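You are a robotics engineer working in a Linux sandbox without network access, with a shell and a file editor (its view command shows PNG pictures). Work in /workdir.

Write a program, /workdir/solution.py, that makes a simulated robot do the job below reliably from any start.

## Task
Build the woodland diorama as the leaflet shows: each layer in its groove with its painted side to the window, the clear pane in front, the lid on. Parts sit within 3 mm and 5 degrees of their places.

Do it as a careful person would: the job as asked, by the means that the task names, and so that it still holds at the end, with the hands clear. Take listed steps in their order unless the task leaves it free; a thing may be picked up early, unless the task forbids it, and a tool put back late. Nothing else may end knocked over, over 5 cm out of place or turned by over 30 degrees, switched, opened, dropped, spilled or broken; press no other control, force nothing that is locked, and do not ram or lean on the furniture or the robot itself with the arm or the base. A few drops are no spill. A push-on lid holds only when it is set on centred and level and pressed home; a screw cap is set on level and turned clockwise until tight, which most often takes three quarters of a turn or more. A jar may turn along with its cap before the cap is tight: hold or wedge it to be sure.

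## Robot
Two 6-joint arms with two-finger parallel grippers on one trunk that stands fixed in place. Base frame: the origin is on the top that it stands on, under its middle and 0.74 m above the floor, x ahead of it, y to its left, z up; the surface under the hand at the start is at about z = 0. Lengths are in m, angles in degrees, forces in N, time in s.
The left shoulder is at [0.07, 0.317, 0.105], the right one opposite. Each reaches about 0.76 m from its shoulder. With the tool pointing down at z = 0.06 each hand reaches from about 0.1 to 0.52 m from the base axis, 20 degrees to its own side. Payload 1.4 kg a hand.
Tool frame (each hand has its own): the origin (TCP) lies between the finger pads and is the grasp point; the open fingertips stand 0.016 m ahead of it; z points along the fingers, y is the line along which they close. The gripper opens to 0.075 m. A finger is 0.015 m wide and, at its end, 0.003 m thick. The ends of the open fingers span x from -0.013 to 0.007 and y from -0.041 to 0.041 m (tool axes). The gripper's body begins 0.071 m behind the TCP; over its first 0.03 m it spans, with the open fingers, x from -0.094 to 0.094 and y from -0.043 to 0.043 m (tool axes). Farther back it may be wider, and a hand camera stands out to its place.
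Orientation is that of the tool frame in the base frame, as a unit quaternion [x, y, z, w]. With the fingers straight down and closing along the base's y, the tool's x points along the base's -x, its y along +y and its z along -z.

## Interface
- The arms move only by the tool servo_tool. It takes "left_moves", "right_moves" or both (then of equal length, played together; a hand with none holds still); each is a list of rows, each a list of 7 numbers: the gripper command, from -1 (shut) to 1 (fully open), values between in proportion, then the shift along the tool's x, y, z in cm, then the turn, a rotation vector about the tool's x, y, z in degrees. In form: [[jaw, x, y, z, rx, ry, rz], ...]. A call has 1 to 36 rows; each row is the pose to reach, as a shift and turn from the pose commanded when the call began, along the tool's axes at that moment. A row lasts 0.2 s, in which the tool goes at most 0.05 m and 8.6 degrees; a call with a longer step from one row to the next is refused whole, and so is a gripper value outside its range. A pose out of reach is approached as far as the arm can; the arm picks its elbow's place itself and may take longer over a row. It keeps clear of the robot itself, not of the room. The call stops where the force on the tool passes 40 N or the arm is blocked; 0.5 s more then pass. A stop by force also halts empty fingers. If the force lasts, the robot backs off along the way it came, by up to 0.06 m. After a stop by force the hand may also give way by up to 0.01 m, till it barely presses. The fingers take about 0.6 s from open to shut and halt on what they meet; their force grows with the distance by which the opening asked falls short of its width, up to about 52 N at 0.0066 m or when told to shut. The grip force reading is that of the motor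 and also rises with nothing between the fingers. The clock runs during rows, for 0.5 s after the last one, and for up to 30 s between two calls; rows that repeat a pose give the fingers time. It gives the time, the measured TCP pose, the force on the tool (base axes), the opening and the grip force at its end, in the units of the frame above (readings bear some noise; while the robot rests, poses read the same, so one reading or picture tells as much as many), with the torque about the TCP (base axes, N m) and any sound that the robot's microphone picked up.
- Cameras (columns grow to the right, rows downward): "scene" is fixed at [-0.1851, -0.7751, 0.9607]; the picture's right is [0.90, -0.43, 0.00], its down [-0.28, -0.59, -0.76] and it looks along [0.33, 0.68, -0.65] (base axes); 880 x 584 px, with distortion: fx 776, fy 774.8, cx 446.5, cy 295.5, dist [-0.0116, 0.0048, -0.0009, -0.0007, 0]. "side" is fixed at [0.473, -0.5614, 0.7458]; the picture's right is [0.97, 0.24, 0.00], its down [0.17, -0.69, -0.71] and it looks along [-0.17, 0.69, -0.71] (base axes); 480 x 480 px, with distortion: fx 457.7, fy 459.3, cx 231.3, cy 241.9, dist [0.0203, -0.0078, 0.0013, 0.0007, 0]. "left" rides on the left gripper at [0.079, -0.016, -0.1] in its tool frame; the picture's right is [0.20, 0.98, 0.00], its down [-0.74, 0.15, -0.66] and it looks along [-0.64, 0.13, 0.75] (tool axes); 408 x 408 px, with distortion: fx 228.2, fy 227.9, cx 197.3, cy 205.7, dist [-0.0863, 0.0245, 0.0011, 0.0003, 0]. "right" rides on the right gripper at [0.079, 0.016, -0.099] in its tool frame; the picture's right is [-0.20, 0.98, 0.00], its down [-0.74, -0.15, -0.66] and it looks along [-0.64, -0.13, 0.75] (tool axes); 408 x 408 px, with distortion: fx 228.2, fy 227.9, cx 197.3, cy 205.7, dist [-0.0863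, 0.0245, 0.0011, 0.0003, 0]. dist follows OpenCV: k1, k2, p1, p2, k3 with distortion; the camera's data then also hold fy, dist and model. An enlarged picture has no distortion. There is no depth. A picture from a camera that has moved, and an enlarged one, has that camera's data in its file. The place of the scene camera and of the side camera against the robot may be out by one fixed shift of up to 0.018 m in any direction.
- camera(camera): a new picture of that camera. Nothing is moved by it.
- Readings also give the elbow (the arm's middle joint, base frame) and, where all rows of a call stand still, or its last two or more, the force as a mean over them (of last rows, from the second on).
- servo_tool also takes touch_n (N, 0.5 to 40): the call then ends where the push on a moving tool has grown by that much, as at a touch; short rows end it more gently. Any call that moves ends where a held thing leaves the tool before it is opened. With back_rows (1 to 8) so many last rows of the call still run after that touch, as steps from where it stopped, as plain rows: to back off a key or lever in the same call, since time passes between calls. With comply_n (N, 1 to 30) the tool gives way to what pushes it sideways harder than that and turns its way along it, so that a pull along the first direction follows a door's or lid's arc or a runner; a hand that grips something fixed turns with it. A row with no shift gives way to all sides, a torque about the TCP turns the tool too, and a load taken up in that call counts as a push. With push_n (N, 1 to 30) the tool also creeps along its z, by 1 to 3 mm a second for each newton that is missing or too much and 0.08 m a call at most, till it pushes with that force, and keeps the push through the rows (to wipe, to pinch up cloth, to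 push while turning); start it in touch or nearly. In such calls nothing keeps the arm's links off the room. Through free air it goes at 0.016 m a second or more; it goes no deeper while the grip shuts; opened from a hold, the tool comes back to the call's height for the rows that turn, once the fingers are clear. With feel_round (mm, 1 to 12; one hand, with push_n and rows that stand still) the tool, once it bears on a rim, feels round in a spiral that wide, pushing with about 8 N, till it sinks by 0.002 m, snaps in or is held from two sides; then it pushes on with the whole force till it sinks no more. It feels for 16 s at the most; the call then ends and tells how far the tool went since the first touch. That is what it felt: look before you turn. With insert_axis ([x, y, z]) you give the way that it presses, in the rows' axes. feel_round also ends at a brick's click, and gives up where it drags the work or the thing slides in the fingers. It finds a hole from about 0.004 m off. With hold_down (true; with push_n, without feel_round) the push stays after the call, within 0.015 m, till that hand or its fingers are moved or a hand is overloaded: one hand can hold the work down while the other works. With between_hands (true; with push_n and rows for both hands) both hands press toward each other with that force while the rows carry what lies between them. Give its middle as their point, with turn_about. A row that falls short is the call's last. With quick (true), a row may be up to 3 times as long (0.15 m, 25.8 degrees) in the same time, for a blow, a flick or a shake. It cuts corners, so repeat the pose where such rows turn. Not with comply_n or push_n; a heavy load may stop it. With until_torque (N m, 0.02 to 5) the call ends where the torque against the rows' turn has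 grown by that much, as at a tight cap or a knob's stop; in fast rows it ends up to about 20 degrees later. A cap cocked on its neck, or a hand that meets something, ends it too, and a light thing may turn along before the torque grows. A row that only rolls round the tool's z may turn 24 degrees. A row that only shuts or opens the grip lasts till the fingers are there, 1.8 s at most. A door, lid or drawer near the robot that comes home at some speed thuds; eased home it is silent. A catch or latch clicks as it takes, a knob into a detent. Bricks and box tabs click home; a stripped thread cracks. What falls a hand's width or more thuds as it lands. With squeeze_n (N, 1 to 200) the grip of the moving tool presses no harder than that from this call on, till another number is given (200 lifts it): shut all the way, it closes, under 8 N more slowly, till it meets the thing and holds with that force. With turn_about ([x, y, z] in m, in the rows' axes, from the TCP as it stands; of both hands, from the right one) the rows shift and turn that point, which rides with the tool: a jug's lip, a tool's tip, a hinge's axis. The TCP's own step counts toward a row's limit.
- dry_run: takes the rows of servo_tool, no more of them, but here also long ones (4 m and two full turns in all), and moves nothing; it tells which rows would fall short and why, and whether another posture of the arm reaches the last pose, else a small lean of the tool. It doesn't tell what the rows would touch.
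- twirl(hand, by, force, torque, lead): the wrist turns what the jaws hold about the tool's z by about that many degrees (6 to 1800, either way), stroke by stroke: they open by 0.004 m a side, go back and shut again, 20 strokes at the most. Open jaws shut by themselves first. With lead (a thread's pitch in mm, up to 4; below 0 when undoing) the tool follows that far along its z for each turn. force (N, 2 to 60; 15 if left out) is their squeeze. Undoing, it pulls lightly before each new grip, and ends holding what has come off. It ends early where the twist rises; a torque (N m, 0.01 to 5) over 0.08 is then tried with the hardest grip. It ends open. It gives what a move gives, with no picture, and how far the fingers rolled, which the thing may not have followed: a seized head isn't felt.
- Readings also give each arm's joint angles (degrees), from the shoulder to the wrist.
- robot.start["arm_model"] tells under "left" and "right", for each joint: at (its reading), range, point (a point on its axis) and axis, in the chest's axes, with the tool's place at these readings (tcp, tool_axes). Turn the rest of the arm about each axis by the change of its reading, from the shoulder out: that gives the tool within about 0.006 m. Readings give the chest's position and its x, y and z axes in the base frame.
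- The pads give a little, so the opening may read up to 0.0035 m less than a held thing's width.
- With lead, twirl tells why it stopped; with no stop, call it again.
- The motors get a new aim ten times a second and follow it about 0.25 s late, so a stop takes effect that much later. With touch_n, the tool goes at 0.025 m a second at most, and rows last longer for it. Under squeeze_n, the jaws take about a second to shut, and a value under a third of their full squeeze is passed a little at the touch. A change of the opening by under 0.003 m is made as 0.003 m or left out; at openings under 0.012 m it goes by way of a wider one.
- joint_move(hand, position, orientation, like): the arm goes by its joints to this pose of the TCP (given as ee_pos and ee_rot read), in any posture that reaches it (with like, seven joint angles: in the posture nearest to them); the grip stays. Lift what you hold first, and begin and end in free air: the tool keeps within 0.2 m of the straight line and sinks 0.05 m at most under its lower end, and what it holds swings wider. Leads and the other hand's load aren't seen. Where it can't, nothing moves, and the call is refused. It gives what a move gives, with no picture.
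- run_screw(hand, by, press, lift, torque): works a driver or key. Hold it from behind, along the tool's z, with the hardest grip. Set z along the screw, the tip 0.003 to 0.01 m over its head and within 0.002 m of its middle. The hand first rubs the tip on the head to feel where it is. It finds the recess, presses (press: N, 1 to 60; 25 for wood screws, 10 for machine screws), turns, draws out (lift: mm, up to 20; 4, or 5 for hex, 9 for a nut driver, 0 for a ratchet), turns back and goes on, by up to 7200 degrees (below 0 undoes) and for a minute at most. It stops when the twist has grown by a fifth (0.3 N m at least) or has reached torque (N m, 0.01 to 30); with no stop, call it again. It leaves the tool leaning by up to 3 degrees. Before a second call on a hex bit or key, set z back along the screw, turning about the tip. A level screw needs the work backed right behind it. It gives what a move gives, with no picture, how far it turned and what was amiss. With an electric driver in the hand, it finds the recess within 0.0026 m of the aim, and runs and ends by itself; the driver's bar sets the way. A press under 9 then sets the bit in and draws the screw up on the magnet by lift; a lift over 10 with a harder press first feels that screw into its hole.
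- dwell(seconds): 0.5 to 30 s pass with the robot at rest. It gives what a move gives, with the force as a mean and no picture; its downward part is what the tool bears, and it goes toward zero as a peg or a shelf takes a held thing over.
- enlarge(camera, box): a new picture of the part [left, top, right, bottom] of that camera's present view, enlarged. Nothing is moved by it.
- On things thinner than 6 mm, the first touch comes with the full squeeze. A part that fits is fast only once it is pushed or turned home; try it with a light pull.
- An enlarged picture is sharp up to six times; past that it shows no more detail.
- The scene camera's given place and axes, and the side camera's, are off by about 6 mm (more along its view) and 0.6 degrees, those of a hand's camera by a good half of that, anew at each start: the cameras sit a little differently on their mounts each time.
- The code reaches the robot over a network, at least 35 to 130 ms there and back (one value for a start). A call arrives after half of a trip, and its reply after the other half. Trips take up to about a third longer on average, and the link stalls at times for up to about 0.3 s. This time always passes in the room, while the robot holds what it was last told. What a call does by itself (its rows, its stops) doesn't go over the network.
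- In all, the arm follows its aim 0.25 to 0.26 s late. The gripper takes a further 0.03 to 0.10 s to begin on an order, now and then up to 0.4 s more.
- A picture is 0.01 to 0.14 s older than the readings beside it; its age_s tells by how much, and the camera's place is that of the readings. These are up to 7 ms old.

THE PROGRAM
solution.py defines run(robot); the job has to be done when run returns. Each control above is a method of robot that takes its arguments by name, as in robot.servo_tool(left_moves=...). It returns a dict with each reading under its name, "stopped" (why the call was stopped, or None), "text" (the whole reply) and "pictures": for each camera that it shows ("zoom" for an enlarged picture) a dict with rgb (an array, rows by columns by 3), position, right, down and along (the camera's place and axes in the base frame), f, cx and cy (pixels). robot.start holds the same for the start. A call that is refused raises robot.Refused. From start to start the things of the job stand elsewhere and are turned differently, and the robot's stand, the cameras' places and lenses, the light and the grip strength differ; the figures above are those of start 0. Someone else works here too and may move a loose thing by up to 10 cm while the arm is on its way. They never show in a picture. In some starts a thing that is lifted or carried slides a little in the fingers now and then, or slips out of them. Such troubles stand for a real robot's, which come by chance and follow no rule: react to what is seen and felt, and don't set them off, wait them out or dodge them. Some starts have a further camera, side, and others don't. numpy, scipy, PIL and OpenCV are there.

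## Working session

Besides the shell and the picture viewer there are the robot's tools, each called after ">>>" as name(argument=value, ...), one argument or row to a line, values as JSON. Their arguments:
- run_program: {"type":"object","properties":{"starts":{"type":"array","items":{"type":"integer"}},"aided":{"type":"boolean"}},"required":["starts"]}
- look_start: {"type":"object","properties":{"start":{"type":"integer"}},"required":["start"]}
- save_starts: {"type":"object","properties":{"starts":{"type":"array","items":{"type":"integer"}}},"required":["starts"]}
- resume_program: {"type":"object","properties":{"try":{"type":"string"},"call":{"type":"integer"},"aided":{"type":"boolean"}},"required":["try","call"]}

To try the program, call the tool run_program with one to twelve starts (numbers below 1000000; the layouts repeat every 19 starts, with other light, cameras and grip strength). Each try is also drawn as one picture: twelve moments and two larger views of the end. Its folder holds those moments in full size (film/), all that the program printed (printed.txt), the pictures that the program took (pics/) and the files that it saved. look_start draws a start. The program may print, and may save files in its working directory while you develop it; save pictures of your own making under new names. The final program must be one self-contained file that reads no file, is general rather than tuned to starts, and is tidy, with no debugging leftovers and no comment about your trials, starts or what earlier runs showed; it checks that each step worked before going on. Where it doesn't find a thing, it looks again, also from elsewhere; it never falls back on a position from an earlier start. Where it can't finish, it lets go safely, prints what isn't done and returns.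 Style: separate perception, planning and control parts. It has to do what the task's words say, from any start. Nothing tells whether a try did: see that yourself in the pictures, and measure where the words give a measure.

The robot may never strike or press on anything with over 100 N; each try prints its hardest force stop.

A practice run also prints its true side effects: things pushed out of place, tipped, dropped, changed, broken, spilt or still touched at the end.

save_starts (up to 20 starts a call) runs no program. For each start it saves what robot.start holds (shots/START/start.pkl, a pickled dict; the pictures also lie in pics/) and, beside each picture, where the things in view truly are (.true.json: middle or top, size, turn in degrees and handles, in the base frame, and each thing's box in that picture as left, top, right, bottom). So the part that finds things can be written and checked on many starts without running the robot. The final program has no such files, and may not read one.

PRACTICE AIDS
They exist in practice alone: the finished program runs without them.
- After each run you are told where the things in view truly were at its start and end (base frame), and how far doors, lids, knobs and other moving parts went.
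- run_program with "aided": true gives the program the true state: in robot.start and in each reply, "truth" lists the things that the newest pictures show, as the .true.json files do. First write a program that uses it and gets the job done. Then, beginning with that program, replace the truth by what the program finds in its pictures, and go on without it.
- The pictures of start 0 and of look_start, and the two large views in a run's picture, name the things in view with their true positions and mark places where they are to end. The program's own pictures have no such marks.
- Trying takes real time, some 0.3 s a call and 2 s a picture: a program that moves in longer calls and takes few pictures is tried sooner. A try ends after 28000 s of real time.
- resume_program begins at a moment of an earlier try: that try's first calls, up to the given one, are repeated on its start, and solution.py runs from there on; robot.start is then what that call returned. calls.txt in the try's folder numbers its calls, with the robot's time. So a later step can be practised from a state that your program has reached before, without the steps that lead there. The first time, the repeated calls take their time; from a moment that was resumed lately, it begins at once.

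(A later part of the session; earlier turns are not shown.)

```bash
cd /workdir && cat src/f_world.py src/e_fallen.py
```

```text
# ======================================================================
# Perception: what is believed about the things, the arms and the cameras
# ======================================================================

Thing = namedtuple("Thing", "parent rest")

ON_TABLE = spread((25, 25, 0.2), (0.05, 0.05, 6))
IN_SLOT = spread((3, 0.5, 0.3), (1.5, 0.2, 0.5))
SEATED = spread((0.7, 0.5, 0.3), (0.5, 0.2, 0.3))
MODEL_ERROR = spread(0.2, 0.1)
JOINT_PLAY = np.array([0.15, 0.12, 0.15, 0.25, 0.25, 0.3])


class World:
    """One Kalman filter over the things' poses and the errors of the arms and cameras.

    A thing rides on its parent: the table (None), another thing or a hand.
    """

    def __init__(self, start):
        self.mean, self.cov, self.places = np.zeros(0), np.zeros((0, 0)), {}
        self.things, self.missing, self.motors, self.opening = {}, {"case", *SLOTS}, {}, {}
        self.cameras = {name: View(name, picture) for name, picture in start["pictures"].items()}
        self.mounts = {hand: inverse(read_pose(start, hand)) @ self.cameras[hand].pose for hand in HANDS}
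        for name in self.cameras:
            self.reset((name, "mount"), spread(3, 0.4) if name in HANDS else spread(12, 0.7))
        for hand in HANDS:
            self.reset((hand, "offset"), [1.2, 1.5, 2, 2, 2, 2])
            self.reset((hand, "sag"), [0, 0.12, 0.2, 0.5, 0.5, 0.5])
            self.reset((hand, "slack"), [0, 0.2, 0.2, 0.4, 0.4, 0.4])
            self.reset((hand, "play"), JOINT_PLAY)
        self.note_readings(start)

    def reset(self, key, deviations):
        """Start some unknowns afresh, at zero."""
        if key not in self.places:
            self.places[key] = len(self.mean) + np.arange(len(deviations))
            self.mean, self.cov = np.pad(self.mean, (0, len(deviations))), np.pad(self.cov, (0, len(deviations)))
        self.fade(key, np.zeros(len(deviations)), deviations)

    def fade(self, key, keep, deviations):
        """Keep only a share of what is known about some unknowns, and add doubt."""
        place = self.places[key]
        self.mean[place] *= keep
        self.cov[:, place] *= keep
        self.cov[place] *= keep[:, None]
        self.cov[place, place] += np.square(deviations)

    def doubt(self, name, deviations):
        self.fade(name, np.ones(6), deviations)

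    def doubt_grip(self, name):
        """A held part may have slid between the fingers, or swung about the pinch."""
        pinch = self.relative(self.things[name].parent, name) @ shift(z=PINCH)
        slides = spread((1.5, 0.5, 1.5), (2, 6, 4)) if name == "lid" else spread((3, 0.1, 3), (0.1, 5, 0.1))
        twists = np.array([pose_to_twist(pinch @ twist_to_pose(slide) @ inverse(pinch)) for slide in np.diag(slides / 100)])
        self.cov[np.ix_(self.places[name], self.places[name])] += 1e4 * twists.T @ twists

    def value(self, key):
        return self.mean[self.places[key]]

    def note_readings(self, readings):
        for hand in HANDS:
            motors = solve_joints(hand, read_pose(readings, hand))
            keep = np.exp(-np.abs(motors - self.motors.get(hand, motors)) / 20)
            self.fade((hand, "play"), keep, JOINT_PLAY * np.sqrt(1 - keep ** 2))
            self.motors[hand], self.opening[hand] = motors, round(readings[hand + "_width"], 3)

    def bend(self, hand, joints):
        """What the true joint angles have more than the motors read."""
        torques = gravity_torques(hand, joints)
        return (self.value((hand, "offset")) + self.value((hand, "play")) + self.value((hand, "sag")) * torques
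                + self.value((hand, "slack")) * np.tanh(torques / 0.05))

    def joints(self, hand):
        return self.motors[hand] + self.bend(hand, self.motors[hand])

    def motors_for(self, hand, joints):
        return joints - self.bend(hand, joints - self.bend(hand, joints))

    def mount(self, hand):
        return self.mounts[hand] @ twist_to_pose(self.value((hand, "mount")))

    def camera_pose(self, name):
        if name in HANDS:
            return self.pose(name) @ self.mount(name)
        return self.cameras[name].pose @ twist_to_pose(self.value((name, "mount")))

    def pose(self, name):
        """The true pose of a thing or of a hand's tool."""
        if name is None:
            return np.eye(4)
        if name in HANDS:
            return tool_pose(name, self.joints(name))
        thing = self.things[name]
        return self.pose(thing.parent) @ thing.rest @ twist_to_pose(self.value(name))

    def relative(self, name, base):
        return inverse(self.pose(base)) @ self.pose(name)

    def put(self, name, parent, rest, deviations):
        self.things[name] = Thing(parent, rest)
        self.reset(name, deviations)

    def riders(self, name):
        return [other for other, thing in self.things.items() if thing.parent == name]

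    def bodies(self, without):
        return [(MODELS[name], self.pose(name)) for name in self.things if name != without]

    def robot_balls(self, hand):
        return np.concatenate(arm_balls(hand, self.joints(hand), gripper_balls(hand, self.opening[hand])))

    def sight(self, view, name):
        """What a view should show of a thing and of what rides on it."""
        back = inverse(self.pose(name))
        bodies = {other: (MODELS[other], back @ self.pose(other)) for other in self.things}
        members = [bodies.pop(other) for other in [name] + self.riders(name)]
        balls = np.concatenate([POLE_BALLS] + [self.robot_balls(hand) for hand in HANDS])
        return Sight(view, members, list(bodies.values()), move_balls(inverse(self.camera_pose(view.camera)), balls))

    def in_camera(self, camera, name):
        return lambda: inverse(self.camera_pose(camera)) @ self.pose(name)

    def fit(self, view, name):
        expected, _, cov = self.sensitivity(self.in_camera(view.camera, name))
        return fit_edges(self.sight(view, name), expected, cov)

    def sensitivity(self, measure):
        """A pose that depends on the unknowns, how its twist changes with them, and its covariance."""
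        expected = measure()
        back, slopes = inverse(expected), np.zeros((6, len(self.mean)))
        for place in self.places.values():
            kept = self.mean[place]
            self.mean[place] = kept + 1e-5
            matters = np.abs(measure() - expected).max() > 1e-12
            for index, nudge in zip(place, np.eye(6) * 1e-5) if matters else ():
                self.mean[place] = kept + nudge
                slopes[:, index] = (back @ measure())[(0, 1, 2, 2, 0, 1), (3, 3, 3, 1, 2, 0)] / 1e-5
            self.mean[place] = kept
        return expected, slopes, slopes @ self.cov @ slopes.T + np.diag(MODEL_ERROR ** 2)

    def learn(self, measure, fit):
        """Take in a fit that began from the present belief about a pose."""
        before = self.mean.copy()
        for _ in range(2):
            expected, slopes, prior = self.sensitivity(measure)
            gain = self.cov @ slopes.T @ np.linalg.inv(prior)
            self.mean = before + gain @ (pose_to_twist(inverse(expected) @ fit.pose) + slopes @ (self.mean - before))
        weight = np.linalg.solve(np.eye(6) + fit.information @ prior, fit.information)
        self.cov = self.cov - self.cov @ slopes.T @ weight @ slopes @ self.cov
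        self.cov = (self.cov + self.cov.T) / 2


def read_pose(readings, hand):
    return pose(readings[hand + "_ee_pos"], Rotation.from_quat(readings[hand + "_ee_rot"]).as_matrix())


# ======================================================================
# Perception: searching for a part that may be any way up
# ======================================================================

# Probes are points on a part's faces and edges, by turns. A face's probe has a material and no tangent,
# an edge's the reverse. floors tells how much each may speak against a pose, and weights how well it
# shows from each direction in a grid.
Probes = namedtuple("Probes", "points tangents materials floors weights")
BEARINGS, SEARCH_REACH, GROUND_CELL = 8, 0.39, 0.003


def face_probes(model, count):
    """Points on a model's surface with their normals and materials; thin sides and rare materials get their share."""
    points, materials = [], []
    for eye in model.middle + 3 * unit(RANDOM.normal(size=(200, 3))) * np.ptp(model.bounds, axis=0):
        rays = RANDOM.uniform(model.bounds[0], model.bounds[-1], (50, 3)) - eye
        depth, material = model.first_hit(eye, rays)
        points += list(eye + depth[material > GLASS, None] * rays[material > GLASS])
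        materials += list(material[material > GLASS])
    odds = np.bincount(materials)[materials] ** -0.5
    chosen = RANDOM.choice(len(odds), count, p=odds / odds.sum())
    normals = []
    for point in np.c_[points, np.ones(len(points))][chosen]:
        planes = min(model.planes, key=lambda planes: abs((planes @ point).max()))
        normals.append(planes[(planes @ point).argmax(), :3])
    return np.array(points)[chosen], np.array(normals), np.array(materials)[chosen]


def probes_of(model, view, count=300):
    points, normals, materials = face_probes(model, count)
    sight, faces, edges = Sight(view, [(model, np.eye(4))], [], np.zeros((0, 4))), [], []
    ways = unit(corners(*[range(-3, 4)] * 3) + (0.01, 0.02, 0.03))
    for way in ways:
        eye, across = model.middle + way * view.focal[0] / view.size[1], unit(np.cross(way, UP))
        faces.append((model.first_hit(eye, points - eye)[0] > 0.9999) * (normals @ way).clip(0, 0.6))
        shown = sight.borders(inverse(pose(eye, np.c_[across, np.cross(across, way), -way])))[0]
        edges.append(np.isin(range(len(model.points)), shown) * np.linalg.norm(np.cross(model.tangents, way), axis=1))
    marks = np.resize(RANDOM.permutation(np.nonzero(np.mean(edges, 0) > 0.1)[0]), count)
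    areas = np.ptp(model.bounds, axis=0).min() / np.ptp(model.bounds, axis=0)
    weights = np.hstack([part / (part.mean(1, keepdims=True) + 0.01) * np.cbrt(np.abs(ways) @ areas)[:, None]
                         for part in (np.array(faces), np.array(edges)[:, marks])])
    floors = np.r_[np.where(np.abs(normals) @ areas > 0.2, -1, -0.05), -np.ones(count)]
    order = np.arange(2 * count).reshape(2, -1).T.ravel()
    return Probes(np.r_[points, model.points[marks]][order], np.r_[0 * points, model.tangents[marks]][order],
                  np.r_[materials, 0 * materials][order], np.float32(floors[order]), np.float32(weights[:, order]))


def edge_maps(view, faintest):
    """For each bearing, how clearly a picture shows an edge that runs that way."""
    down, right = np.gradient(np.log(cv2.GaussianBlur(view.smooth, (0, 0), 0.7) + 25), axis=(0, 1))
    doubled = cv2.GaussianBlur(np.dstack([(down ** 2 - right ** 2).mean(2), -2 * (right * down).mean(2)]), (0, 0), 0.7)
    contrast, bearing = np.linalg.norm(doubled, axis=2), np.arctan2(doubled[..., 1], doubled[..., 0])
    crest = (2 * contrast / (cv2.dilate(contrast, np.ones((3, 3))) + 1e-12)).clip(0, 1)
    aligned = np.cos(bearing[..., None] - np.float32(np.arange(BEARINGS) * 2 * np.pi / BEARINGS))
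    return (crest * contrast / (contrast + faintest ** 2))[..., None] * (3 * aligned - 1.7).clip(0, 1)


class Clues:
    """Where a picture without distortion shows edges and materials that the known bodies do not account for."""

    def __init__(self, sight, camera, bodies, probes):
        view, self.probes, self.kinds = sight.view, probes, np.unique(probes.materials[::2])
        self.size, self.focal, self.eye, rays = view.size, view.focal[0], camera[:3, 3], view.rays(2)
        self.projection = np.r_[np.c_[np.diag(view.focal), view.centre + 0.5], [UP]] @ inverse(camera)[:3]
        hits = first_hit(bodies, self.eye, rays.reshape(-1, 3) @ camera[:3, :3].T)
        depth, known = (cv2.resize(np.float32(values.reshape(rays.shape[:2]).clip(0, 99)), tuple(view.size),
                                   interpolation=cv2.INTER_NEAREST) for values in hits)
        self.depth = np.pad(np.where(sight.robot_mask(), -1, depth)[1:-1, 1:-1], 1)
        tones, printed, near = tone(view.smooth), 0.8 * np.isin(known, (PAPER, SCENERY)), np.ones((7, 7))
        outlined = (cv2.morphologyEx(known, cv2.MORPH_GRADIENT, near) > 0) | (depth - cv2.erode(depth, near) > 0.02)
        # The table may look just like plywood.
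        known[known == BACKGROUND] = PLYWOOD
        coloured = np.max([likeness(tones, kind) * cv2.dilate(np.uint8(known == kind), near)
                           for kind in set(np.unique(known)) - {SCENERY}] + [printed], 0)
        # A thin painted rim is blurred with its lighter surroundings.
        restored = tone((view.smooth - 0.7 * cv2.morphologyEx(view.smooth, cv2.MORPH_BLACKHAT, np.ones((5, 5)))).clip(0))
        colours = [np.maximum(likeness(tones, kind, 2), likeness(restored, kind, 2)) for kind in self.kinds]
        self.found = np.uint8(255 * np.dstack([edge_maps(view, 0.008 if COPPER in self.kinds else 0.015)] + colours))
        self.expected = np.dstack([np.uint8(255 * np.maximum(0.8 * outlined, printed))] * BEARINGS
                                  + [np.uint8(255 * coloured)] * len(colours))
        self.evidence = None

    def soften(self, site, radius):
        """Let each clue count within some distance. Edges count for less where there are many."""
        size = 2 * int(radius * self.focal / np.linalg.norm(self.eye - site)) + 1
        found = cv2.blur(cv2.dilate(self.found, np.ones((size, size))), (size, size))
        chance = cv2.blur(found, (4 * size + 21,) * 2) * (np.arange(found.shape[2]) < BEARINGS)
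        self.evidence = np.int8(np.float32(found) / 255 * (150 - np.float32(np.maximum(self.expected, chance)) / 2.55) - 50)

    def at(self, pixels, depths, channels):
        """The evidence at some places in the picture, from -0.5 to 1; none where they are hidden."""
        columns, rows = (np.int32(values.clip(0, size - 1)) for values, size in zip(pixels, self.size.tolist()))
        index = rows * int(self.size[0]) + columns
        shown = (depths < self.depth.take(index) + 0.004) & (depths > 0.03)
        return self.evidence.take(index * self.evidence.shape[2] + channels) * shown * np.float32(0.01)

    def material_at(self, points, material):
        x, y, depths = self.projection[:, :3] @ points.T + self.projection[:, 3:]
        return self.at((x, y) / depths.clip(0.01), depths, BEARINGS + list(self.kinds).index(material))

    def support(self, poses, count):
        """How well the picture suits each of some poses, judged at so many probes."""
        probes, onto = self.probes, np.float32(self.projection @ poses).transpose(1, 0, 2)
        points = onto @ np.float32(np.c_[probes.points[:count], np.ones(count)].T)
        depths, tangents = points[2].clip(0.01), onto[..., :3] @ np.float32(probes.tangents[1:count:2].T)
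        pixels = points[:2] / depths
        right, down = tangents[:2] - pixels[..., 1::2] * tangents[2]
        channels = np.tile(BEARINGS + np.int32(np.searchsorted(self.kinds, probes.materials[:count])), (len(poses), 1))
        channels[:, 1::2] = np.int32(np.arctan2(down, right) * (BEARINGS / np.pi) + (BEARINGS + 0.5)) % BEARINGS
        ways = unit(np.einsum("nji,nj->ni", poses[:, :3, :3], self.eye - poses[:, :3, 3]) - probes.points.mean(0))
        weights = probes.weights[np.int32(3 * ways + 3.5) @ (49, 7, 1), :count]
        return (np.maximum(self.at(pixels, depths, channels), probes.floors[:count]) * weights).mean(1)


class OnGround:
    """Where a part may have come to rest among the known bodies round a site."""

    def __init__(self, model, bodies, site):
        self.model, self.site, self.steps = model, site, np.arange(-SEARCH_REACH, SEARCH_REACH, GROUND_CELL)
        eye = site + 100 * UP
        depth = first_hit(bodies, eye, site + corners(self.steps, self.steps, [0]) - eye)[0]
        heights = np.float32(100 * (1 - depth.clip(0, 1))).reshape(len(self.steps), -1)
        self.least, self.most = cv2.erode(heights, np.ones((3, 3))), cv2.dilate(heights, np.ones((3, 3)))

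    def above(self, points, heights):
        cells = np.int32((points[..., :2] - self.site[:2] + SEARCH_REACH) / GROUND_CELL + 0.5).clip(0, len(heights) - 1)
        return points[..., 2] - heights[cells[..., 0], cells[..., 1]]

    def throws(self, all_clues, size=5000):
        """Batches of random poses: any way up where the part's paint shows, and about flat anywhere."""
        probes = all_clues[0].probes
        paint = max(set(probes.materials[::2]) - {PLYWOOD}, key=list(probes.materials).count)
        cells = self.site + corners(self.steps[::2], self.steps[::2], np.arange(0.002, 0.2, 0.007))
        odds = sum(clues.material_at(cells, paint).clip(-0.1) for clues in all_clues).clip(1e-3).astype(float) ** 4
        odds *= self.above(cells, self.least) > 0
        for spots in RANDOM.choice(cells, (12, size), p=odds / odds.sum()):
            yaw, tip, roll = RANDOM.uniform(0, 360, (3, size))
            roll[::2] -= roll[::2] % 90
            yield (pose(spots) @ turn("z", yaw) @ turn("x", tip) @ turn("y", roll)
                   @ pose(-RANDOM.choice(probes.points[probes.materials == paint], size)))
        for spots in RANDOM.normal(self.site, 0.1, (30, size, 3)):
            yaw, spin = RANDOM.uniform(0, 360, (2, size))
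            over = RANDOM.choice(both(90), size) * (np.ptp(self.model.bounds, axis=0).argmin() == 1)
            poses = (pose(spots) @ turn("z", yaw) @ turn("x", RANDOM.normal(0, 9, size)) @ turn("z", spin)
                     @ turn("x", over) @ pose(-self.model.middle))
            yield shift(z=-self.above(apply(poses, probes.points[:40]), self.least).min(1)) @ poses

    def misfit(self, poses, points):
        """How much some poses sink into things, lack a rest on some side, or are far from the site."""
        points, middles = apply(poses, points), apply(poses, self.model.middle)
        sunk = (-self.above(points, self.least) / 0.004 - 0.3).clip(0, 1).mean(1)
        gaps, spokes = self.above(points, self.most).clip(0), (points - middles[:, None])[..., :2]
        unsteady = np.max([(gaps + (spokes @ way).clip(0)).min(1) for way in circle(1)[::2]], 0)
        return (3 * sunk + (30 * gaps.min(1) - 0.06).clip(0, 0.5) + (3 * unsteady - 0.02).clip(0, 0.05)
                + 0.4 * np.square(middles - self.site)[:, :2].sum(1))


class InFingers:
    """Where a part may be that was last known to be pinched at some point."""

    def __init__(self, last, pinch):
        self.last, self.site = last, pinch

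    def throws(self, _, size=5000):
        for width in np.geomspace(0.003, 0.015, 6):
            yield pose(self.site) @ jolts(width, size, 40) @ pose(-self.site) @ self.last

    def misfit(self, poses, _):
        return gap(self.last, poses)[1] / 15000


def jolts(width, count, turn_per_metre=25):
    """Random small moves."""
    twists = RANDOM.normal(size=(count, 6)) * width * RANDOM.uniform(0.2, 1, (count, 1))
    return pose(twists[:, :3], Rotation.from_rotvec(turn_per_metre * twists[:, 3:]).as_matrix())


def best_distinct(model, poses, scores, count):
    """The best poses that differ from each other."""
    poses, kept = poses[np.argsort(-scores)[:5000]], []
    places = apply(poses, model.bounds[[0, 3, 5, 6]])
    while len(kept) < count and len(poses):
        kept.append(poses[0])
        apart = np.abs(places - places[0]).max((1, 2)) > 0.01
        poses, places = poses[apart], places[apart]
    return np.array(kept)


def likeliest_pose(model, all_clues, prior):
    """Throw a part at random, and let the best throws creep to where they suit the clues. Gives a score too."""
    def rate(poses, count):
        return sum(clues.support(poses, count) for clues in all_clues) / len(all_clues)

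    flips = [turn("y", quarter) @ turn("z", half) for quarter in (0, 90, 180, 270) for half in (0, 180)] + [turn("z", 90)]
    poses = scores = None
    for size, radius, count in (400, 0.005, 80), (150, 0.003, 120), (50, 0.0015, 300), (12, 0.0007, 600):
        for clues in all_clues:
            clues.soften(prior.site, radius)
        if poses is None:
            poses, scores = map(np.concatenate, zip(*[(batch, rate(batch, 50)) for batch in prior.throws(all_clues)]))
        poses = best_distinct(model, poses, scores, size)
        for stride in np.geomspace(1.5 * radius + 0.002, 0.4 * radius + 0.0002, 10 + count // 50):
            moves = pose(model.middle) @ np.r_[flips, jolts(stride, 24)] @ pose(-model.middle)
            trials = (poses[:, None] @ moves).reshape(-1, 4, 4)
            scores = (rate(trials, count) - prior.misfit(trials, all_clues[0].probes.points[1:count:2])).reshape(len(poses), -1)
            poses, scores = trials[np.arange(len(poses)) * len(moves) + scores.argmax(1)], scores.max(1)
    return poses[scores.argmax()], scores.max()
```

```bash
cd /workdir && cat src/a_geometry.py src/b_kin.py src/c_kit.py
```

```text
"""Builds the woodland diorama: seven painted layers and a clear pane go into the grooves
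of a case, back to front, and the lid goes on top.

Perception fits models of the kit to pictures, and one Kalman filter holds both where the
things are and how the arms and cameras differ from their readings. Planning picks a hand,
a grip and collision-free paths. Control carries them out and checks each step.
"""

import copy
from collections import namedtuple
from functools import lru_cache
from itertools import product

import cv2
import numpy as np
from scipy.optimize import linear_sum_assignment
from scipy.spatial import ConvexHull, cKDTree
from scipy.spatial.transform import Rotation


class Trouble(Exception):
    """A step could not be planned or did not work."""


# ======================================================================
# Geometry. Poses are 4x4 matrices, or stacks of them; lengths are in m,
# angles in degrees.
# ======================================================================

UP = np.array([0.0, 0.0, 1.0])
RANDOM = np.random.default_rng(0)


def unit(v):
    v = np.asarray(v, float)
    return v / (np.linalg.norm(v, axis=-1, keepdims=True) + 1e-15)


def both(value):
    return -value, value


def pose(position=(0, 0, 0), rotation=np.eye(3)):
    stack = np.broadcast_shapes(np.shape(position)[:-1], np.shape(rotation)[:-2])
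    matrix = np.zeros(stack + (4, 4))
    matrix[..., :3, :3], matrix[..., :3, 3], matrix[..., 3, 3] = rotation, position, 1
    return matrix


def shift(x=0.0, y=0.0, z=0.0):
    return pose(np.stack(np.broadcast_arrays(x, y, z), -1))


def turn(axis, degrees):
    c, s = np.cos(np.radians(degrees)), np.sin(np.radians(degrees))
    i, j = {"x": (1, 2), "y": (2, 0), "z": (0, 1)}[axis]
    matrix = np.zeros(np.shape(c) + (4, 4)) + np.eye(4)
    matrix[..., i, i] = matrix[..., j, j] = c
    matrix[..., i, j], matrix[..., j, i] = -s, s
    return matrix


def inverse(matrix):
    return np.linalg.inv(matrix)


def apply(matrix, points):
    points = np.asarray(points, float)
    offset = matrix[..., :3, 3] if points.ndim == 1 else matrix[..., None, :3, 3]
    return points @ np.swapaxes(matrix[..., :3, :3], -1, -2) + offset


def twist_to_pose(twist):
    """A twist is a shift (m) followed by a rotation vector (rad)."""
    return pose(twist[:3], cv2.Rodrigues(np.array(twist[3:], float))[0])


def pose_to_twist(matrix):
    return np.concatenate([matrix[..., :3, 3], Rotation.from_matrix(matrix[..., :3, :3]).as_rotvec()], -1)


def spread(millimetres, degrees):
    """Standard deviations of a twist."""
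    return np.r_[np.ones(3) * millimetres / 1000, np.radians(np.ones(3) * degrees)]


def gap(a, b):
    """Distance and angle between two poses."""
    twist = pose_to_twist(inverse(a) @ b)
    return np.linalg.norm(twist[..., :3], axis=-1), np.degrees(np.linalg.norm(twist[..., 3:], axis=-1))


def blend(a, b, share):
    return a @ twist_to_pose(share * pose_to_twist(inverse(a) @ b))


def on_table(x, y, yaw, z=0.0):
    return shift(x, y, z) @ turn("z", yaw)


def yaw_of(matrix):
    return np.degrees(np.arctan2(matrix[1, 0], matrix[0, 0]))


def ball_row(start, end, radius):
    """Overlapping balls, each as x, y, z and radius, from one point to another."""
    count = int(np.ceil(np.linalg.norm(np.subtract(end, start)) / (1.3 * radius))) + 1
    return np.c_[np.linspace(start, end, count), np.full(count, radius)]


def move_balls(matrix, balls):
    centres = apply(matrix, balls[:, :3])
    return np.concatenate([centres, np.broadcast_to(balls[:, 3:], centres.shape[:-1] + (1,))], -1)


# ======================================================================
# The arms. Joints: swivel, shoulder, elbow, wrist pitch, yaw and roll.
# ======================================================================

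HANDS = ("left", "right")
OTHER = {"left": "right", "right": "left"}
SIDE = {"left": 1, "right": -1}
ARM_FOOT = {hand: np.array([0.06, SIDE[hand] * 0.3, 0.105]) for hand in HANDS}
SHOULDER_OUT, UPPER_ARM, FOREARM, FOREARM_RISE, WRIST_LINK = 0.02, 0.264, 0.245, 0.06, 0.074
WRIST_IN_TOOL = np.array([-0.044, 0.0, -0.1663])
LINKS = (shift(x=SHOULDER_OUT), shift(z=UPPER_ARM), shift(x=FOREARM, z=FOREARM_RISE), shift(x=WRIST_LINK),
         turn("y", 90) @ pose(-WRIST_IN_TOOL))
JOINT_LOW = np.array([-148.0, -88, 2, -88, -88, -118])
JOINT_HIGH = np.array([148.0, 118, 175, 88, 88, 118])
FULL_OPENING, FINGERTIP, PINCH = 0.075, 0.016, 0.008


def arm_frames(hand, joints):
    """Poses of the shoulder, the elbow, the wrist's two bends and the tool."""
    q = np.moveaxis(np.asarray(joints, float), -1, 0)
    shoulder = pose(ARM_FOOT[hand]) @ turn("z", q[0]) @ LINKS[0] @ turn("y", q[1])
    elbow = shoulder @ LINKS[1] @ turn("y", q[2] - 90)
    pitch = elbow @ LINKS[2] @ turn("y", q[3])
    yaw = pitch @ LINKS[3] @ turn("z", q[4])
    return shoulder, elbow, pitch, yaw, yaw @ turn("x", q[5]) @ LINKS[4]


def tool_pose(hand, joints):
    return arm_frames(hand, joints)[-1]


def solve_joints(hand, tool):
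    """Joint angles for a tool pose, whatever their limits; beyond its length the arm is stretched."""
    x, y, z = np.moveaxis(apply(tool, WRIST_IN_TOOL) - ARM_FOOT[hand], -1, 0)
    swivel = np.degrees(np.arctan2(y, x))
    local = turn("z", -swivel) @ tool
    pitch = np.arctan2(-local[..., 2, 2], local[..., 0, 2])
    yaw = np.degrees(np.arcsin(local[..., 1, 2].clip(-1, 1)))
    rest = turn("z", -yaw) @ turn("y", -np.degrees(pitch)) @ local
    roll = np.degrees(np.arctan2(rest[..., 2, 1], rest[..., 1, 1]))
    out, height = np.hypot(x, y) - SHOULDER_OUT - WRIST_LINK * np.cos(pitch), z + WRIST_LINK * np.sin(pitch)
    span, fore = np.hypot(out, height), np.hypot(FOREARM, FOREARM_RISE)
    at_shoulder = np.arccos(np.clip((UPPER_ARM ** 2 + span ** 2 - fore ** 2) / (2 * UPPER_ARM * span), -1, 1))
    at_elbow = np.arccos(np.clip((UPPER_ARM ** 2 + fore ** 2 - span ** 2) / (2 * UPPER_ARM * fore), -1, 1))
    shoulder = np.degrees(np.arctan2(out, height) - at_shoulder)
    elbow = 180 + np.degrees(np.arctan2(FOREARM_RISE, FOREARM) - at_elbow)
    return np.stack([swivel, shoulder, elbow, np.degrees(pitch) - shoulder - elbow + 90, yaw, roll], -1)


def joint_margin(joints):
    """Degrees left to the nearest joint limit or singular posture."""
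    shoulder, fore, wrist = np.moveaxis(np.radians(np.cumsum(joints[..., 1:4], -1)), -1, 0)
    wrist_out = (SHOULDER_OUT + UPPER_ARM * np.sin(shoulder) + FOREARM * np.sin(fore)
                 - FOREARM_RISE * np.cos(fore) + WRIST_LINK * np.sin(wrist))
    singular = np.min([joints[..., 2] - 28, 80 - np.abs(joints[..., 4]), (wrist_out - 0.06) * 300], 0)
    return np.minimum(np.minimum(joints - JOINT_LOW, JOINT_HIGH - joints).min(-1), singular)


def gravity_torques(hand, joints):
    """Roughly what the arm's weight puts on each joint, in N m."""
    frames = arm_frames(hand, joints)
    centres = (0, 0, 0.13), (0.12, 0, 0.055), (0.06, 0, 0.05), (0.04, 0, 0), (-0.04, 0, -0.09)
    weights = 12.0, 9.0, 4.5, 4.0, 7.0
    moments = [weight * apply(frame, centre) for weight, frame, centre in zip(weights, frames, centres)]
    torques = np.zeros(np.shape(joints))
    for joint, (link, axis) in enumerate([(0, 1), (1, 1), (2, 1), (3, 2), (3, 0)], 1):
        lever = sum(moments[joint - 1:]) - sum(weights[joint - 1:]) * frames[link][..., :3, 3]
        torques[..., joint] = lever[..., 0] * frames[link][..., 1, axis] - lever[..., 1] * frames[link][..., 0, axis]
    return torques


def finger_balls(opening):
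    """The fingers are wedges: z, their extent in x, and their thickness."""
    sections = [(0.0145, -0.006, 0.004, 0.003), (0.01, -0.011, 0.005, 0.004), (0.004, -0.016, 0.005, 0.005),
                (-0.004, -0.023, 0.006, 0.007), (-0.012, -0.03, 0.006, 0.009), (-0.021, -0.039, 0.007, 0.013),
                (-0.032, -0.052, 0.009, 0.019), (-0.046, -0.074, 0.012, 0.026), (-0.064, -0.096, 0.014, 0.032)]
    return np.concatenate([
        ball_row((low + size / 2, y, z), (high - size / 2, y, z), size / 2)
        for z, low, high, size in sections for y in both((opening + size) / 2)])


@lru_cache(maxsize=64)
def gripper_balls(hand, opening):
    camera = (0.088, -SIDE[hand] * 0.018, -0.11)
    return np.concatenate(
        [finger_balls(opening), ball_row((-0.044, 0, -0.11), (-0.044, 0, -0.17), 0.039),
         ball_row((-0.082, -0.02, -0.1), (-0.082, 0.02, -0.1), 0.02),
         ball_row((-0.01, 0, -0.11), camera, 0.016), ball_row(camera, camera, 0.027)]
        + [ball_row((-0.085, y, -0.082), (0.001, y, -0.082), 0.018) for y in (-0.034, 0, 0.034)])


FOOT_BALLS = ball_row((0, 0, -0.07), (0, 0, 0), 0.062)
LINK_BALLS = (np.r_[ball_row((0, 0, 0), (0, 0, 0.21), 0.045), [(0, 0, UPPER_ARM, 0.06)]],
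              np.r_[[(0.05, 0, 0.05, 0.058)], ball_row((0.1, 0, FOREARM_RISE), (FOREARM, 0, FOREARM_RISE), 0.044)],
              np.array([(0.03, 0, 0.03, 0.045), (WRIST_LINK, 0, 0.065, 0.045)]))
POLE_BALLS = np.concatenate([ball_row((0, 0, 0.02), (0, 0, 0.08), 0.06), ball_row((-0.01, 0, 0.1), (-0.16, 0, 0.53), 0.035),
                             ball_row((-0.16, 0, 0.58), (-0.1, 0, 0.66), 0.08)])


def arm_balls(hand, joints, carried):
    """Balls round the foot and upper arm, round the forearm and wrist, and what the tool carries."""
    frames = arm_frames(hand, joints)
    upper, fore, wrist = (move_balls(frame, balls) for frame, balls in zip(frames, LINK_BALLS))
    foot = move_balls(pose(ARM_FOOT[hand]) + 0 * frames[0], FOOT_BALLS)
    return np.concatenate([foot, upper], -2), np.concatenate([fore, wrist], -2), move_balls(frames[-1], carried)


# ======================================================================
# The kit. A thing's x runs along the layers, y from the window to the
# back, z up from its underside.
# ======================================================================

# Materials. BACKGROUND may have any colour, and stands for tinted glass too. SCENERY is
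# fine fretwork: it may hide things, and has no known edges.
(BACKGROUND, SCENERY, GLASS, DARK_WOOD, PALE_WOOD, PLYWOOD, FLOOR, BOARD, PAPER,
 BLUE, PURPLE, TEAL, GREEN, YELLOW, RED, BLACK, COPPER, ANY_PAINT) = range(18)

# The leaflet's order, from the back groove to the front one. The pane has a copper band on top.
LAYERS = {"blue layer": BLUE, "purple layer": PURPLE, "teal layer": TEAL, "green layer": GREEN,
          "yellow layer": YELLOW, "red layer": RED, "black layer": BLACK, "clear pane": COPPER}

GROOVE_PITCH, GROOVE_HALF, RIB_FACE, WALL_INSIDE, WALL_OUTSIDE = 0.02, 0.0026, 0.0598, 0.0659, 0.0738
END_INSIDE, END_OUTSIDE, CASE_FLOOR, GROOVE_BOTTOM, CASE_RIM, POST_TOP = 0.08, 0.0858, 0.02, 0.0215, 0.103, 0.123
LAYER_HALF, LAYER_HEIGHT, LAYER_FACE, BAND_BOTTOM = 0.065, 0.1, 0.002, 0.088
BOARD_TOP, HOLDER_TOP = 0.008, 0.028
SLOTS = {"rack": (np.arange(6) - 2.5) * 0.045, "board": np.array([-0.122, -0.08])}
LID_SKIRT, LID_HEIGHT, KNOB_MIDDLE, KNOB_RADIUS = 0.024, 0.029, 0.045, 0.013
LID_ON_BOARD = shift(y=0.042, z=BOARD_TOP)

# Where each part belongs in the case, in the order of the work.
SEATS = {name: shift(y=(3.5 - k) * GROOVE_PITCH, z=GROOVE_BOTTOM) for k, name in enumerate(LAYERS)}
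SEATS["lid"] = shift(z=GROOVE_BOTTOM + LAYER_HEIGHT - LID_SKIRT)

# The lower rim of each layer's window, as x and z in mm, and the boxes (x, x, z, z) that fretwork fills.
SKYLINES = {PURPLE: [(-54, 45.5), (-37, 60), (-22, 48), (-7, 56), (14, 43), (31, 50), (54, 41.5)],
            TEAL: [(-54, 30), (-36, 30), (0, 38), (28, 39.5), (54, 34.5)],
            GREEN: [(-54, 21), (-5, 24), (54, 19)], YELLOW: [(-54, 20), (-10, 17), (54, 17)],
            RED: [(-54, 14.5), (54, 14.5)], BLACK: [(-54, 12.5), (54, 12.5)], ANY_PAINT: [(-54, 12), (54, 12)]}
FRETWORK = {GREEN: [(-50, -9, 20, 61), (28, 53, 19, 57)], YELLOW: [(-12, 54, 15, 33)], RED: [(-47, -2, 14, 36)],
            BLACK: [(-54, -38, 12, 74), (-38, 44, 64, 74), (44, 54, 12, 74)], ANY_PAINT: [(-54, 54, 12, 74)]}
MOON, MOON_RADIUS = np.array([0.0235, 0.0615]), 0.007

# back is the material of the face toward +y, if that differs.
Solid = namedtuple("Solid", "corners material back", defaults=[None])


def corners(xs, ys, zs):
    return np.array(list(product(xs, ys, zs)), float)


def prism(outline, axis, ends):
    return np.array([np.insert(np.array(point, float), axis, end) for point in outline for end in ends])


def circle(radius):
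    angles = np.radians(np.arange(0, 360, 30))
    return radius * np.c_[np.cos(angles), np.sin(angles)]


def block(xs, ys, zs):
    """An obstacle: the pose of its middle and its half sizes."""
    points = corners(xs, ys, zs)
    return pose(points.mean(0)), np.ptp(points, axis=0) / 2


class Model:
    """How a thing looks (convex solids, with marks along their edges) and the blocks that it fills."""

    def __init__(self, solids, blocks, spacing=0.008, lowest_mark=-1.0):
        self.solids, self.blocks = solids, blocks
        everything = np.concatenate([solid.corners for solid in solids])
        self.bounds = corners(*zip(everything.min(0), everything.max(0)))
        self.feet = apply(blocks[0][0], corners(*map(both, blocks[0][1])))[::2]
        self.middle, self.radius = self.bounds.mean(0), np.linalg.norm(np.ptp(everything, axis=0)) / 2
        self.planes = [np.unique(ConvexHull(solid.corners).equations.round(8) + 0.0, axis=0) for solid in solids]
        self.materials = [np.where(planes[:, 1] > 0.99, solid.back or solid.material, solid.material)
                          for solid, planes in zip(solids, self.planes)]
        marks = []
        for solid, planes in zip(solids, self.planes):
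            touching = (np.abs(solid.corners @ planes[:, :3].T + planes[:, 3]) < 1e-6).astype(int)
            for a, b in solid.corners[np.argwhere(np.triu(touching @ touching.T, 1) >= 2)]:
                count = int(np.linalg.norm(b - a) / spacing + 0.8) * (solid.material > SCENERY)
                marks += [np.r_[a + (b - a) * (k + 0.5) / count, unit(b - a)] for k in range(count)]
        marks = np.array([mark for mark in marks if mark[2] > lowest_mark])
        marks = marks[np.unique((marks[:, :3] / 0.0005).round(), axis=0, return_index=True)[1]]
        self.points, self.tangents = marks[:, :3], marks[:, 3:]

    def first_hit(self, eye, rays):
        """The multiple of each ray at which it meets the thing (infinite if it misses), and the material."""
        depth, material = np.full(len(rays), np.inf), np.full(len(rays), BACKGROUND)
        near = np.nonzero(np.linalg.norm(np.cross(unit(rays), self.middle - eye), axis=1) < self.radius)[0]
        rays = rays[near].T
        for planes, kinds in zip(self.planes, self.materials) if len(near) else ():
            slope = planes[:, :3] @ rays + 1e-12
            cut = -(planes[:, :3] @ eye + planes[:, 3])[:, None] / slope
            entries = np.where(slope < 0, cut, 0)
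            entry = entries.max(0)
            hit = (entry < np.where(slope > 0, cut, np.inf).min(0)) & (entry < depth[near])
            depth[near[hit]], material[near[hit]] = entry[hit], kinds[entries[:, hit].argmax(0)]
        return depth, material


def case_model():
    low, front, back = 0.01, (-END_INSIDE, -END_OUTSIDE), (END_INSIDE, END_OUTSIDE)
    solids = [Solid(corners(both(0.08), both(0.092), (0, 0.0192)), DARK_WOOD),
              Solid(corners(both(RIB_FACE), both(END_INSIDE), (low, CASE_FLOOR)), FLOOR),
              Solid(corners(both(WALL_INSIDE), back, (low, CASE_RIM)), DARK_WOOD),
              Solid(corners(both(WALL_INSIDE), front, (low, 0.03)), DARK_WOOD),
              Solid(corners(both(WALL_INSIDE), front, (0.095, CASE_RIM)), DARK_WOOD),
              Solid(corners(both(RIB_FACE), (-0.084, -0.082), (0.029, 0.096)), BACKGROUND)]
    blocks = [block(both(0.08), both(0.092), (0, CASE_FLOOR)),
              block(both(WALL_OUTSIDE), front, (0, CASE_RIM)), block(both(WALL_OUTSIDE), back, (0, CASE_RIM))]
    for side in both(1):
        wall, rib = (side * WALL_INSIDE, side * WALL_OUTSIDE), (side * RIB_FACE, side * WALL_INSIDE)
        skin, shoulder = side * (RIB_FACE + 0.0001), CASE_RIM - 0.0047
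        solids += [Solid(corners(wall, both(END_OUTSIDE), (low, CASE_RIM)), DARK_WOOD),
                   Solid(corners((side * 0.0558, wall[0]), front, (low, CASE_RIM)), DARK_WOOD)]
        blocks.append(block((rib[0], wall[1]), both(END_OUTSIDE), (0, CASE_RIM)))
        for middle in np.arange(-4, 5) * GROOVE_PITCH:
            wide, narrow = (np.clip(middle + np.array(both(half)), -END_INSIDE, END_INSIDE)
                            for half in (GROOVE_PITCH / 2 - GROOVE_HALF, 0.0051))
            # A rib is pale, but its flanks lie in the groove's shadow.
            solids += [Solid(corners((rib[0], skin), wide, (CASE_FLOOR, shoulder)), PALE_WOOD),
                       Solid(corners((skin, rib[1]), wide, (CASE_FLOOR, shoulder)), DARK_WOOD),
                       Solid(np.r_[corners(rib, wide, [shoulder]), corners(rib, narrow, [CASE_RIM])], PALE_WOOD)]
        for end in both(1):
            post = (end * 0.0778, end * END_OUTSIDE)
            tip = corners((side * 0.0662, side * 0.071), (end * 0.078, end * 0.0828), [POST_TOP])
            solids.append(Solid(np.r_[corners(wall, post, (CASE_RIM, 0.1155)), tip], DARK_WOOD))
            blocks.append(block(wall, post, (0, POST_TOP)))
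    return Model(solids, blocks, lowest_mark=0.002)


def layer_model(paint):
    faces, inner, bar = both(LAYER_FACE), 0.054, 0.074
    blocks = [block(both(LAYER_HALF), faces, (0, LAYER_HEIGHT))]
    if paint == COPPER:
        return Model([Solid(corners(both(LAYER_HALF), faces, (BAND_BOTTOM, LAYER_HEIGHT)), paint)], blocks, 0.002)
    foot = 0.008 if paint in SKYLINES else LAYER_HEIGHT
    outlines = [[(side * x, z) for side in both(1) for x, z in ((0.062, 0), (LAYER_HALF, 0.003), (LAYER_HALF, foot))]]
    if paint in SKYLINES:
        skyline = np.array(SKYLINES[paint]) / 1000
        outlines += [product(both(LAYER_HALF), (bar, LAYER_HEIGHT))]
        outlines += [product((side * inner, side * LAYER_HALF), (foot, bar)) for side in both(1)]
        outlines += [(a, b, (a[0], foot), (b[0], foot)) for a, b in zip(skyline, skyline[1:])]
        extras = [Solid(corners(box[:2], faces, box[2:]), SCENERY) for box in np.array(FRETWORK.get(paint, [])) / 1000]
    else:
        extras = [Solid(prism(MOON + circle(MOON_RADIUS), 1, (-LAYER_FACE - 0.0001, 0)), PAPER)]
    return Model([Solid(prism(outline, 1, faces), paint, PLYWOOD) for outline in outlines] + extras, blocks, 0.004)


def stand_model(slots):
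    holders = [Solid(corners(both(0.035), (y + side * GROOVE_HALF, y + side * 0.0086), (BOARD_TOP, HOLDER_TOP)),
                     PALE_WOOD) for y in slots for side in both(1)]
    blocks = [block(both(0.035), (y - 0.0086, y + 0.0086), (0, HOLDER_TOP)) for y in slots]
    return Model([Solid(corners(both(0.1), both(0.14), (0, BOARD_TOP)), BOARD)] + holders,
                 [block(both(0.1), both(0.14), (0, BOARD_TOP))] + blocks, lowest_mark=0.006)


def lid_model():
    top = LID_SKIRT, LID_HEIGHT
    solids = [Solid(corners(both(0.061), both(0.009), top), DARK_WOOD),
              Solid(corners(both(0.061), both(0.077), (0.0255, 0.0265)), BACKGROUND),
              Solid(prism(circle(KNOB_RADIUS), 2, (LID_HEIGHT, 0.055)), SCENERY)]
    for side in both(1):
        solids += [Solid(corners((side * 0.0605, side * 0.079), both(0.091), top), DARK_WOOD),
                   Solid(corners(both(0.079), (side * 0.076, side * 0.091), top), DARK_WOOD),
                   Solid(corners((side * 0.075, side * 0.079), both(0.091), (0, LID_SKIRT)), DARK_WOOD),
                   Solid(corners(both(0.079), (side * 0.087, side * 0.091), (0, LID_SKIRT)), DARK_WOOD)]
    blocks = [block(both(0.079), both(0.091), (0, LID_HEIGHT)), block(both(0.012), both(0.012), (0, 0.055))]
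    return Model(solids, blocks, 0.005)


def leaflet_model():
    """A sloping sheet on an easel; the wall stands right behind it."""
    sheet = shift(y=-0.0965) @ turn("x", -27)
    middle, half = block(both(0.215), (0, 0.2), (0, 0.3))
    blocks = [(sheet @ middle, half), block(both(0.215), (0.03, 0.1), (0, 0.265))]
    return Model([Solid(apply(sheet, corners(both(0.21), (0, 0.001), (0, 0.297))), PAPER)], blocks)


MODELS = {"case": case_model(), "lid": lid_model(), "leaflet": leaflet_model(),
          **{name: stand_model(slots) for name, slots in SLOTS.items()},
          **{name: layer_model(paint) for name, paint in LAYERS.items()}}

# The faint edges of the pane's glass are only looked for when it has fallen.
FALLEN_MODELS = {**MODELS, "clear pane": Model(
    MODELS["clear pane"].solids + [Solid(corners(both(LAYER_HALF), both(LAYER_FACE), (0, BAND_BOTTOM)), GLASS)],
    MODELS["clear pane"].blocks, 0.004)}

# Stand-ins for the layers in the slots, until their paints are known.
UNKNOWN_LAYERS = {(stand, slot): shift(y=y, z=BOARD_TOP) for stand in SLOTS for slot, y in enumerate(SLOTS[stand])}
MODELS.update(dict.fromkeys(UNKNOWN_LAYERS, layer_model(ANY_PAINT)))
```

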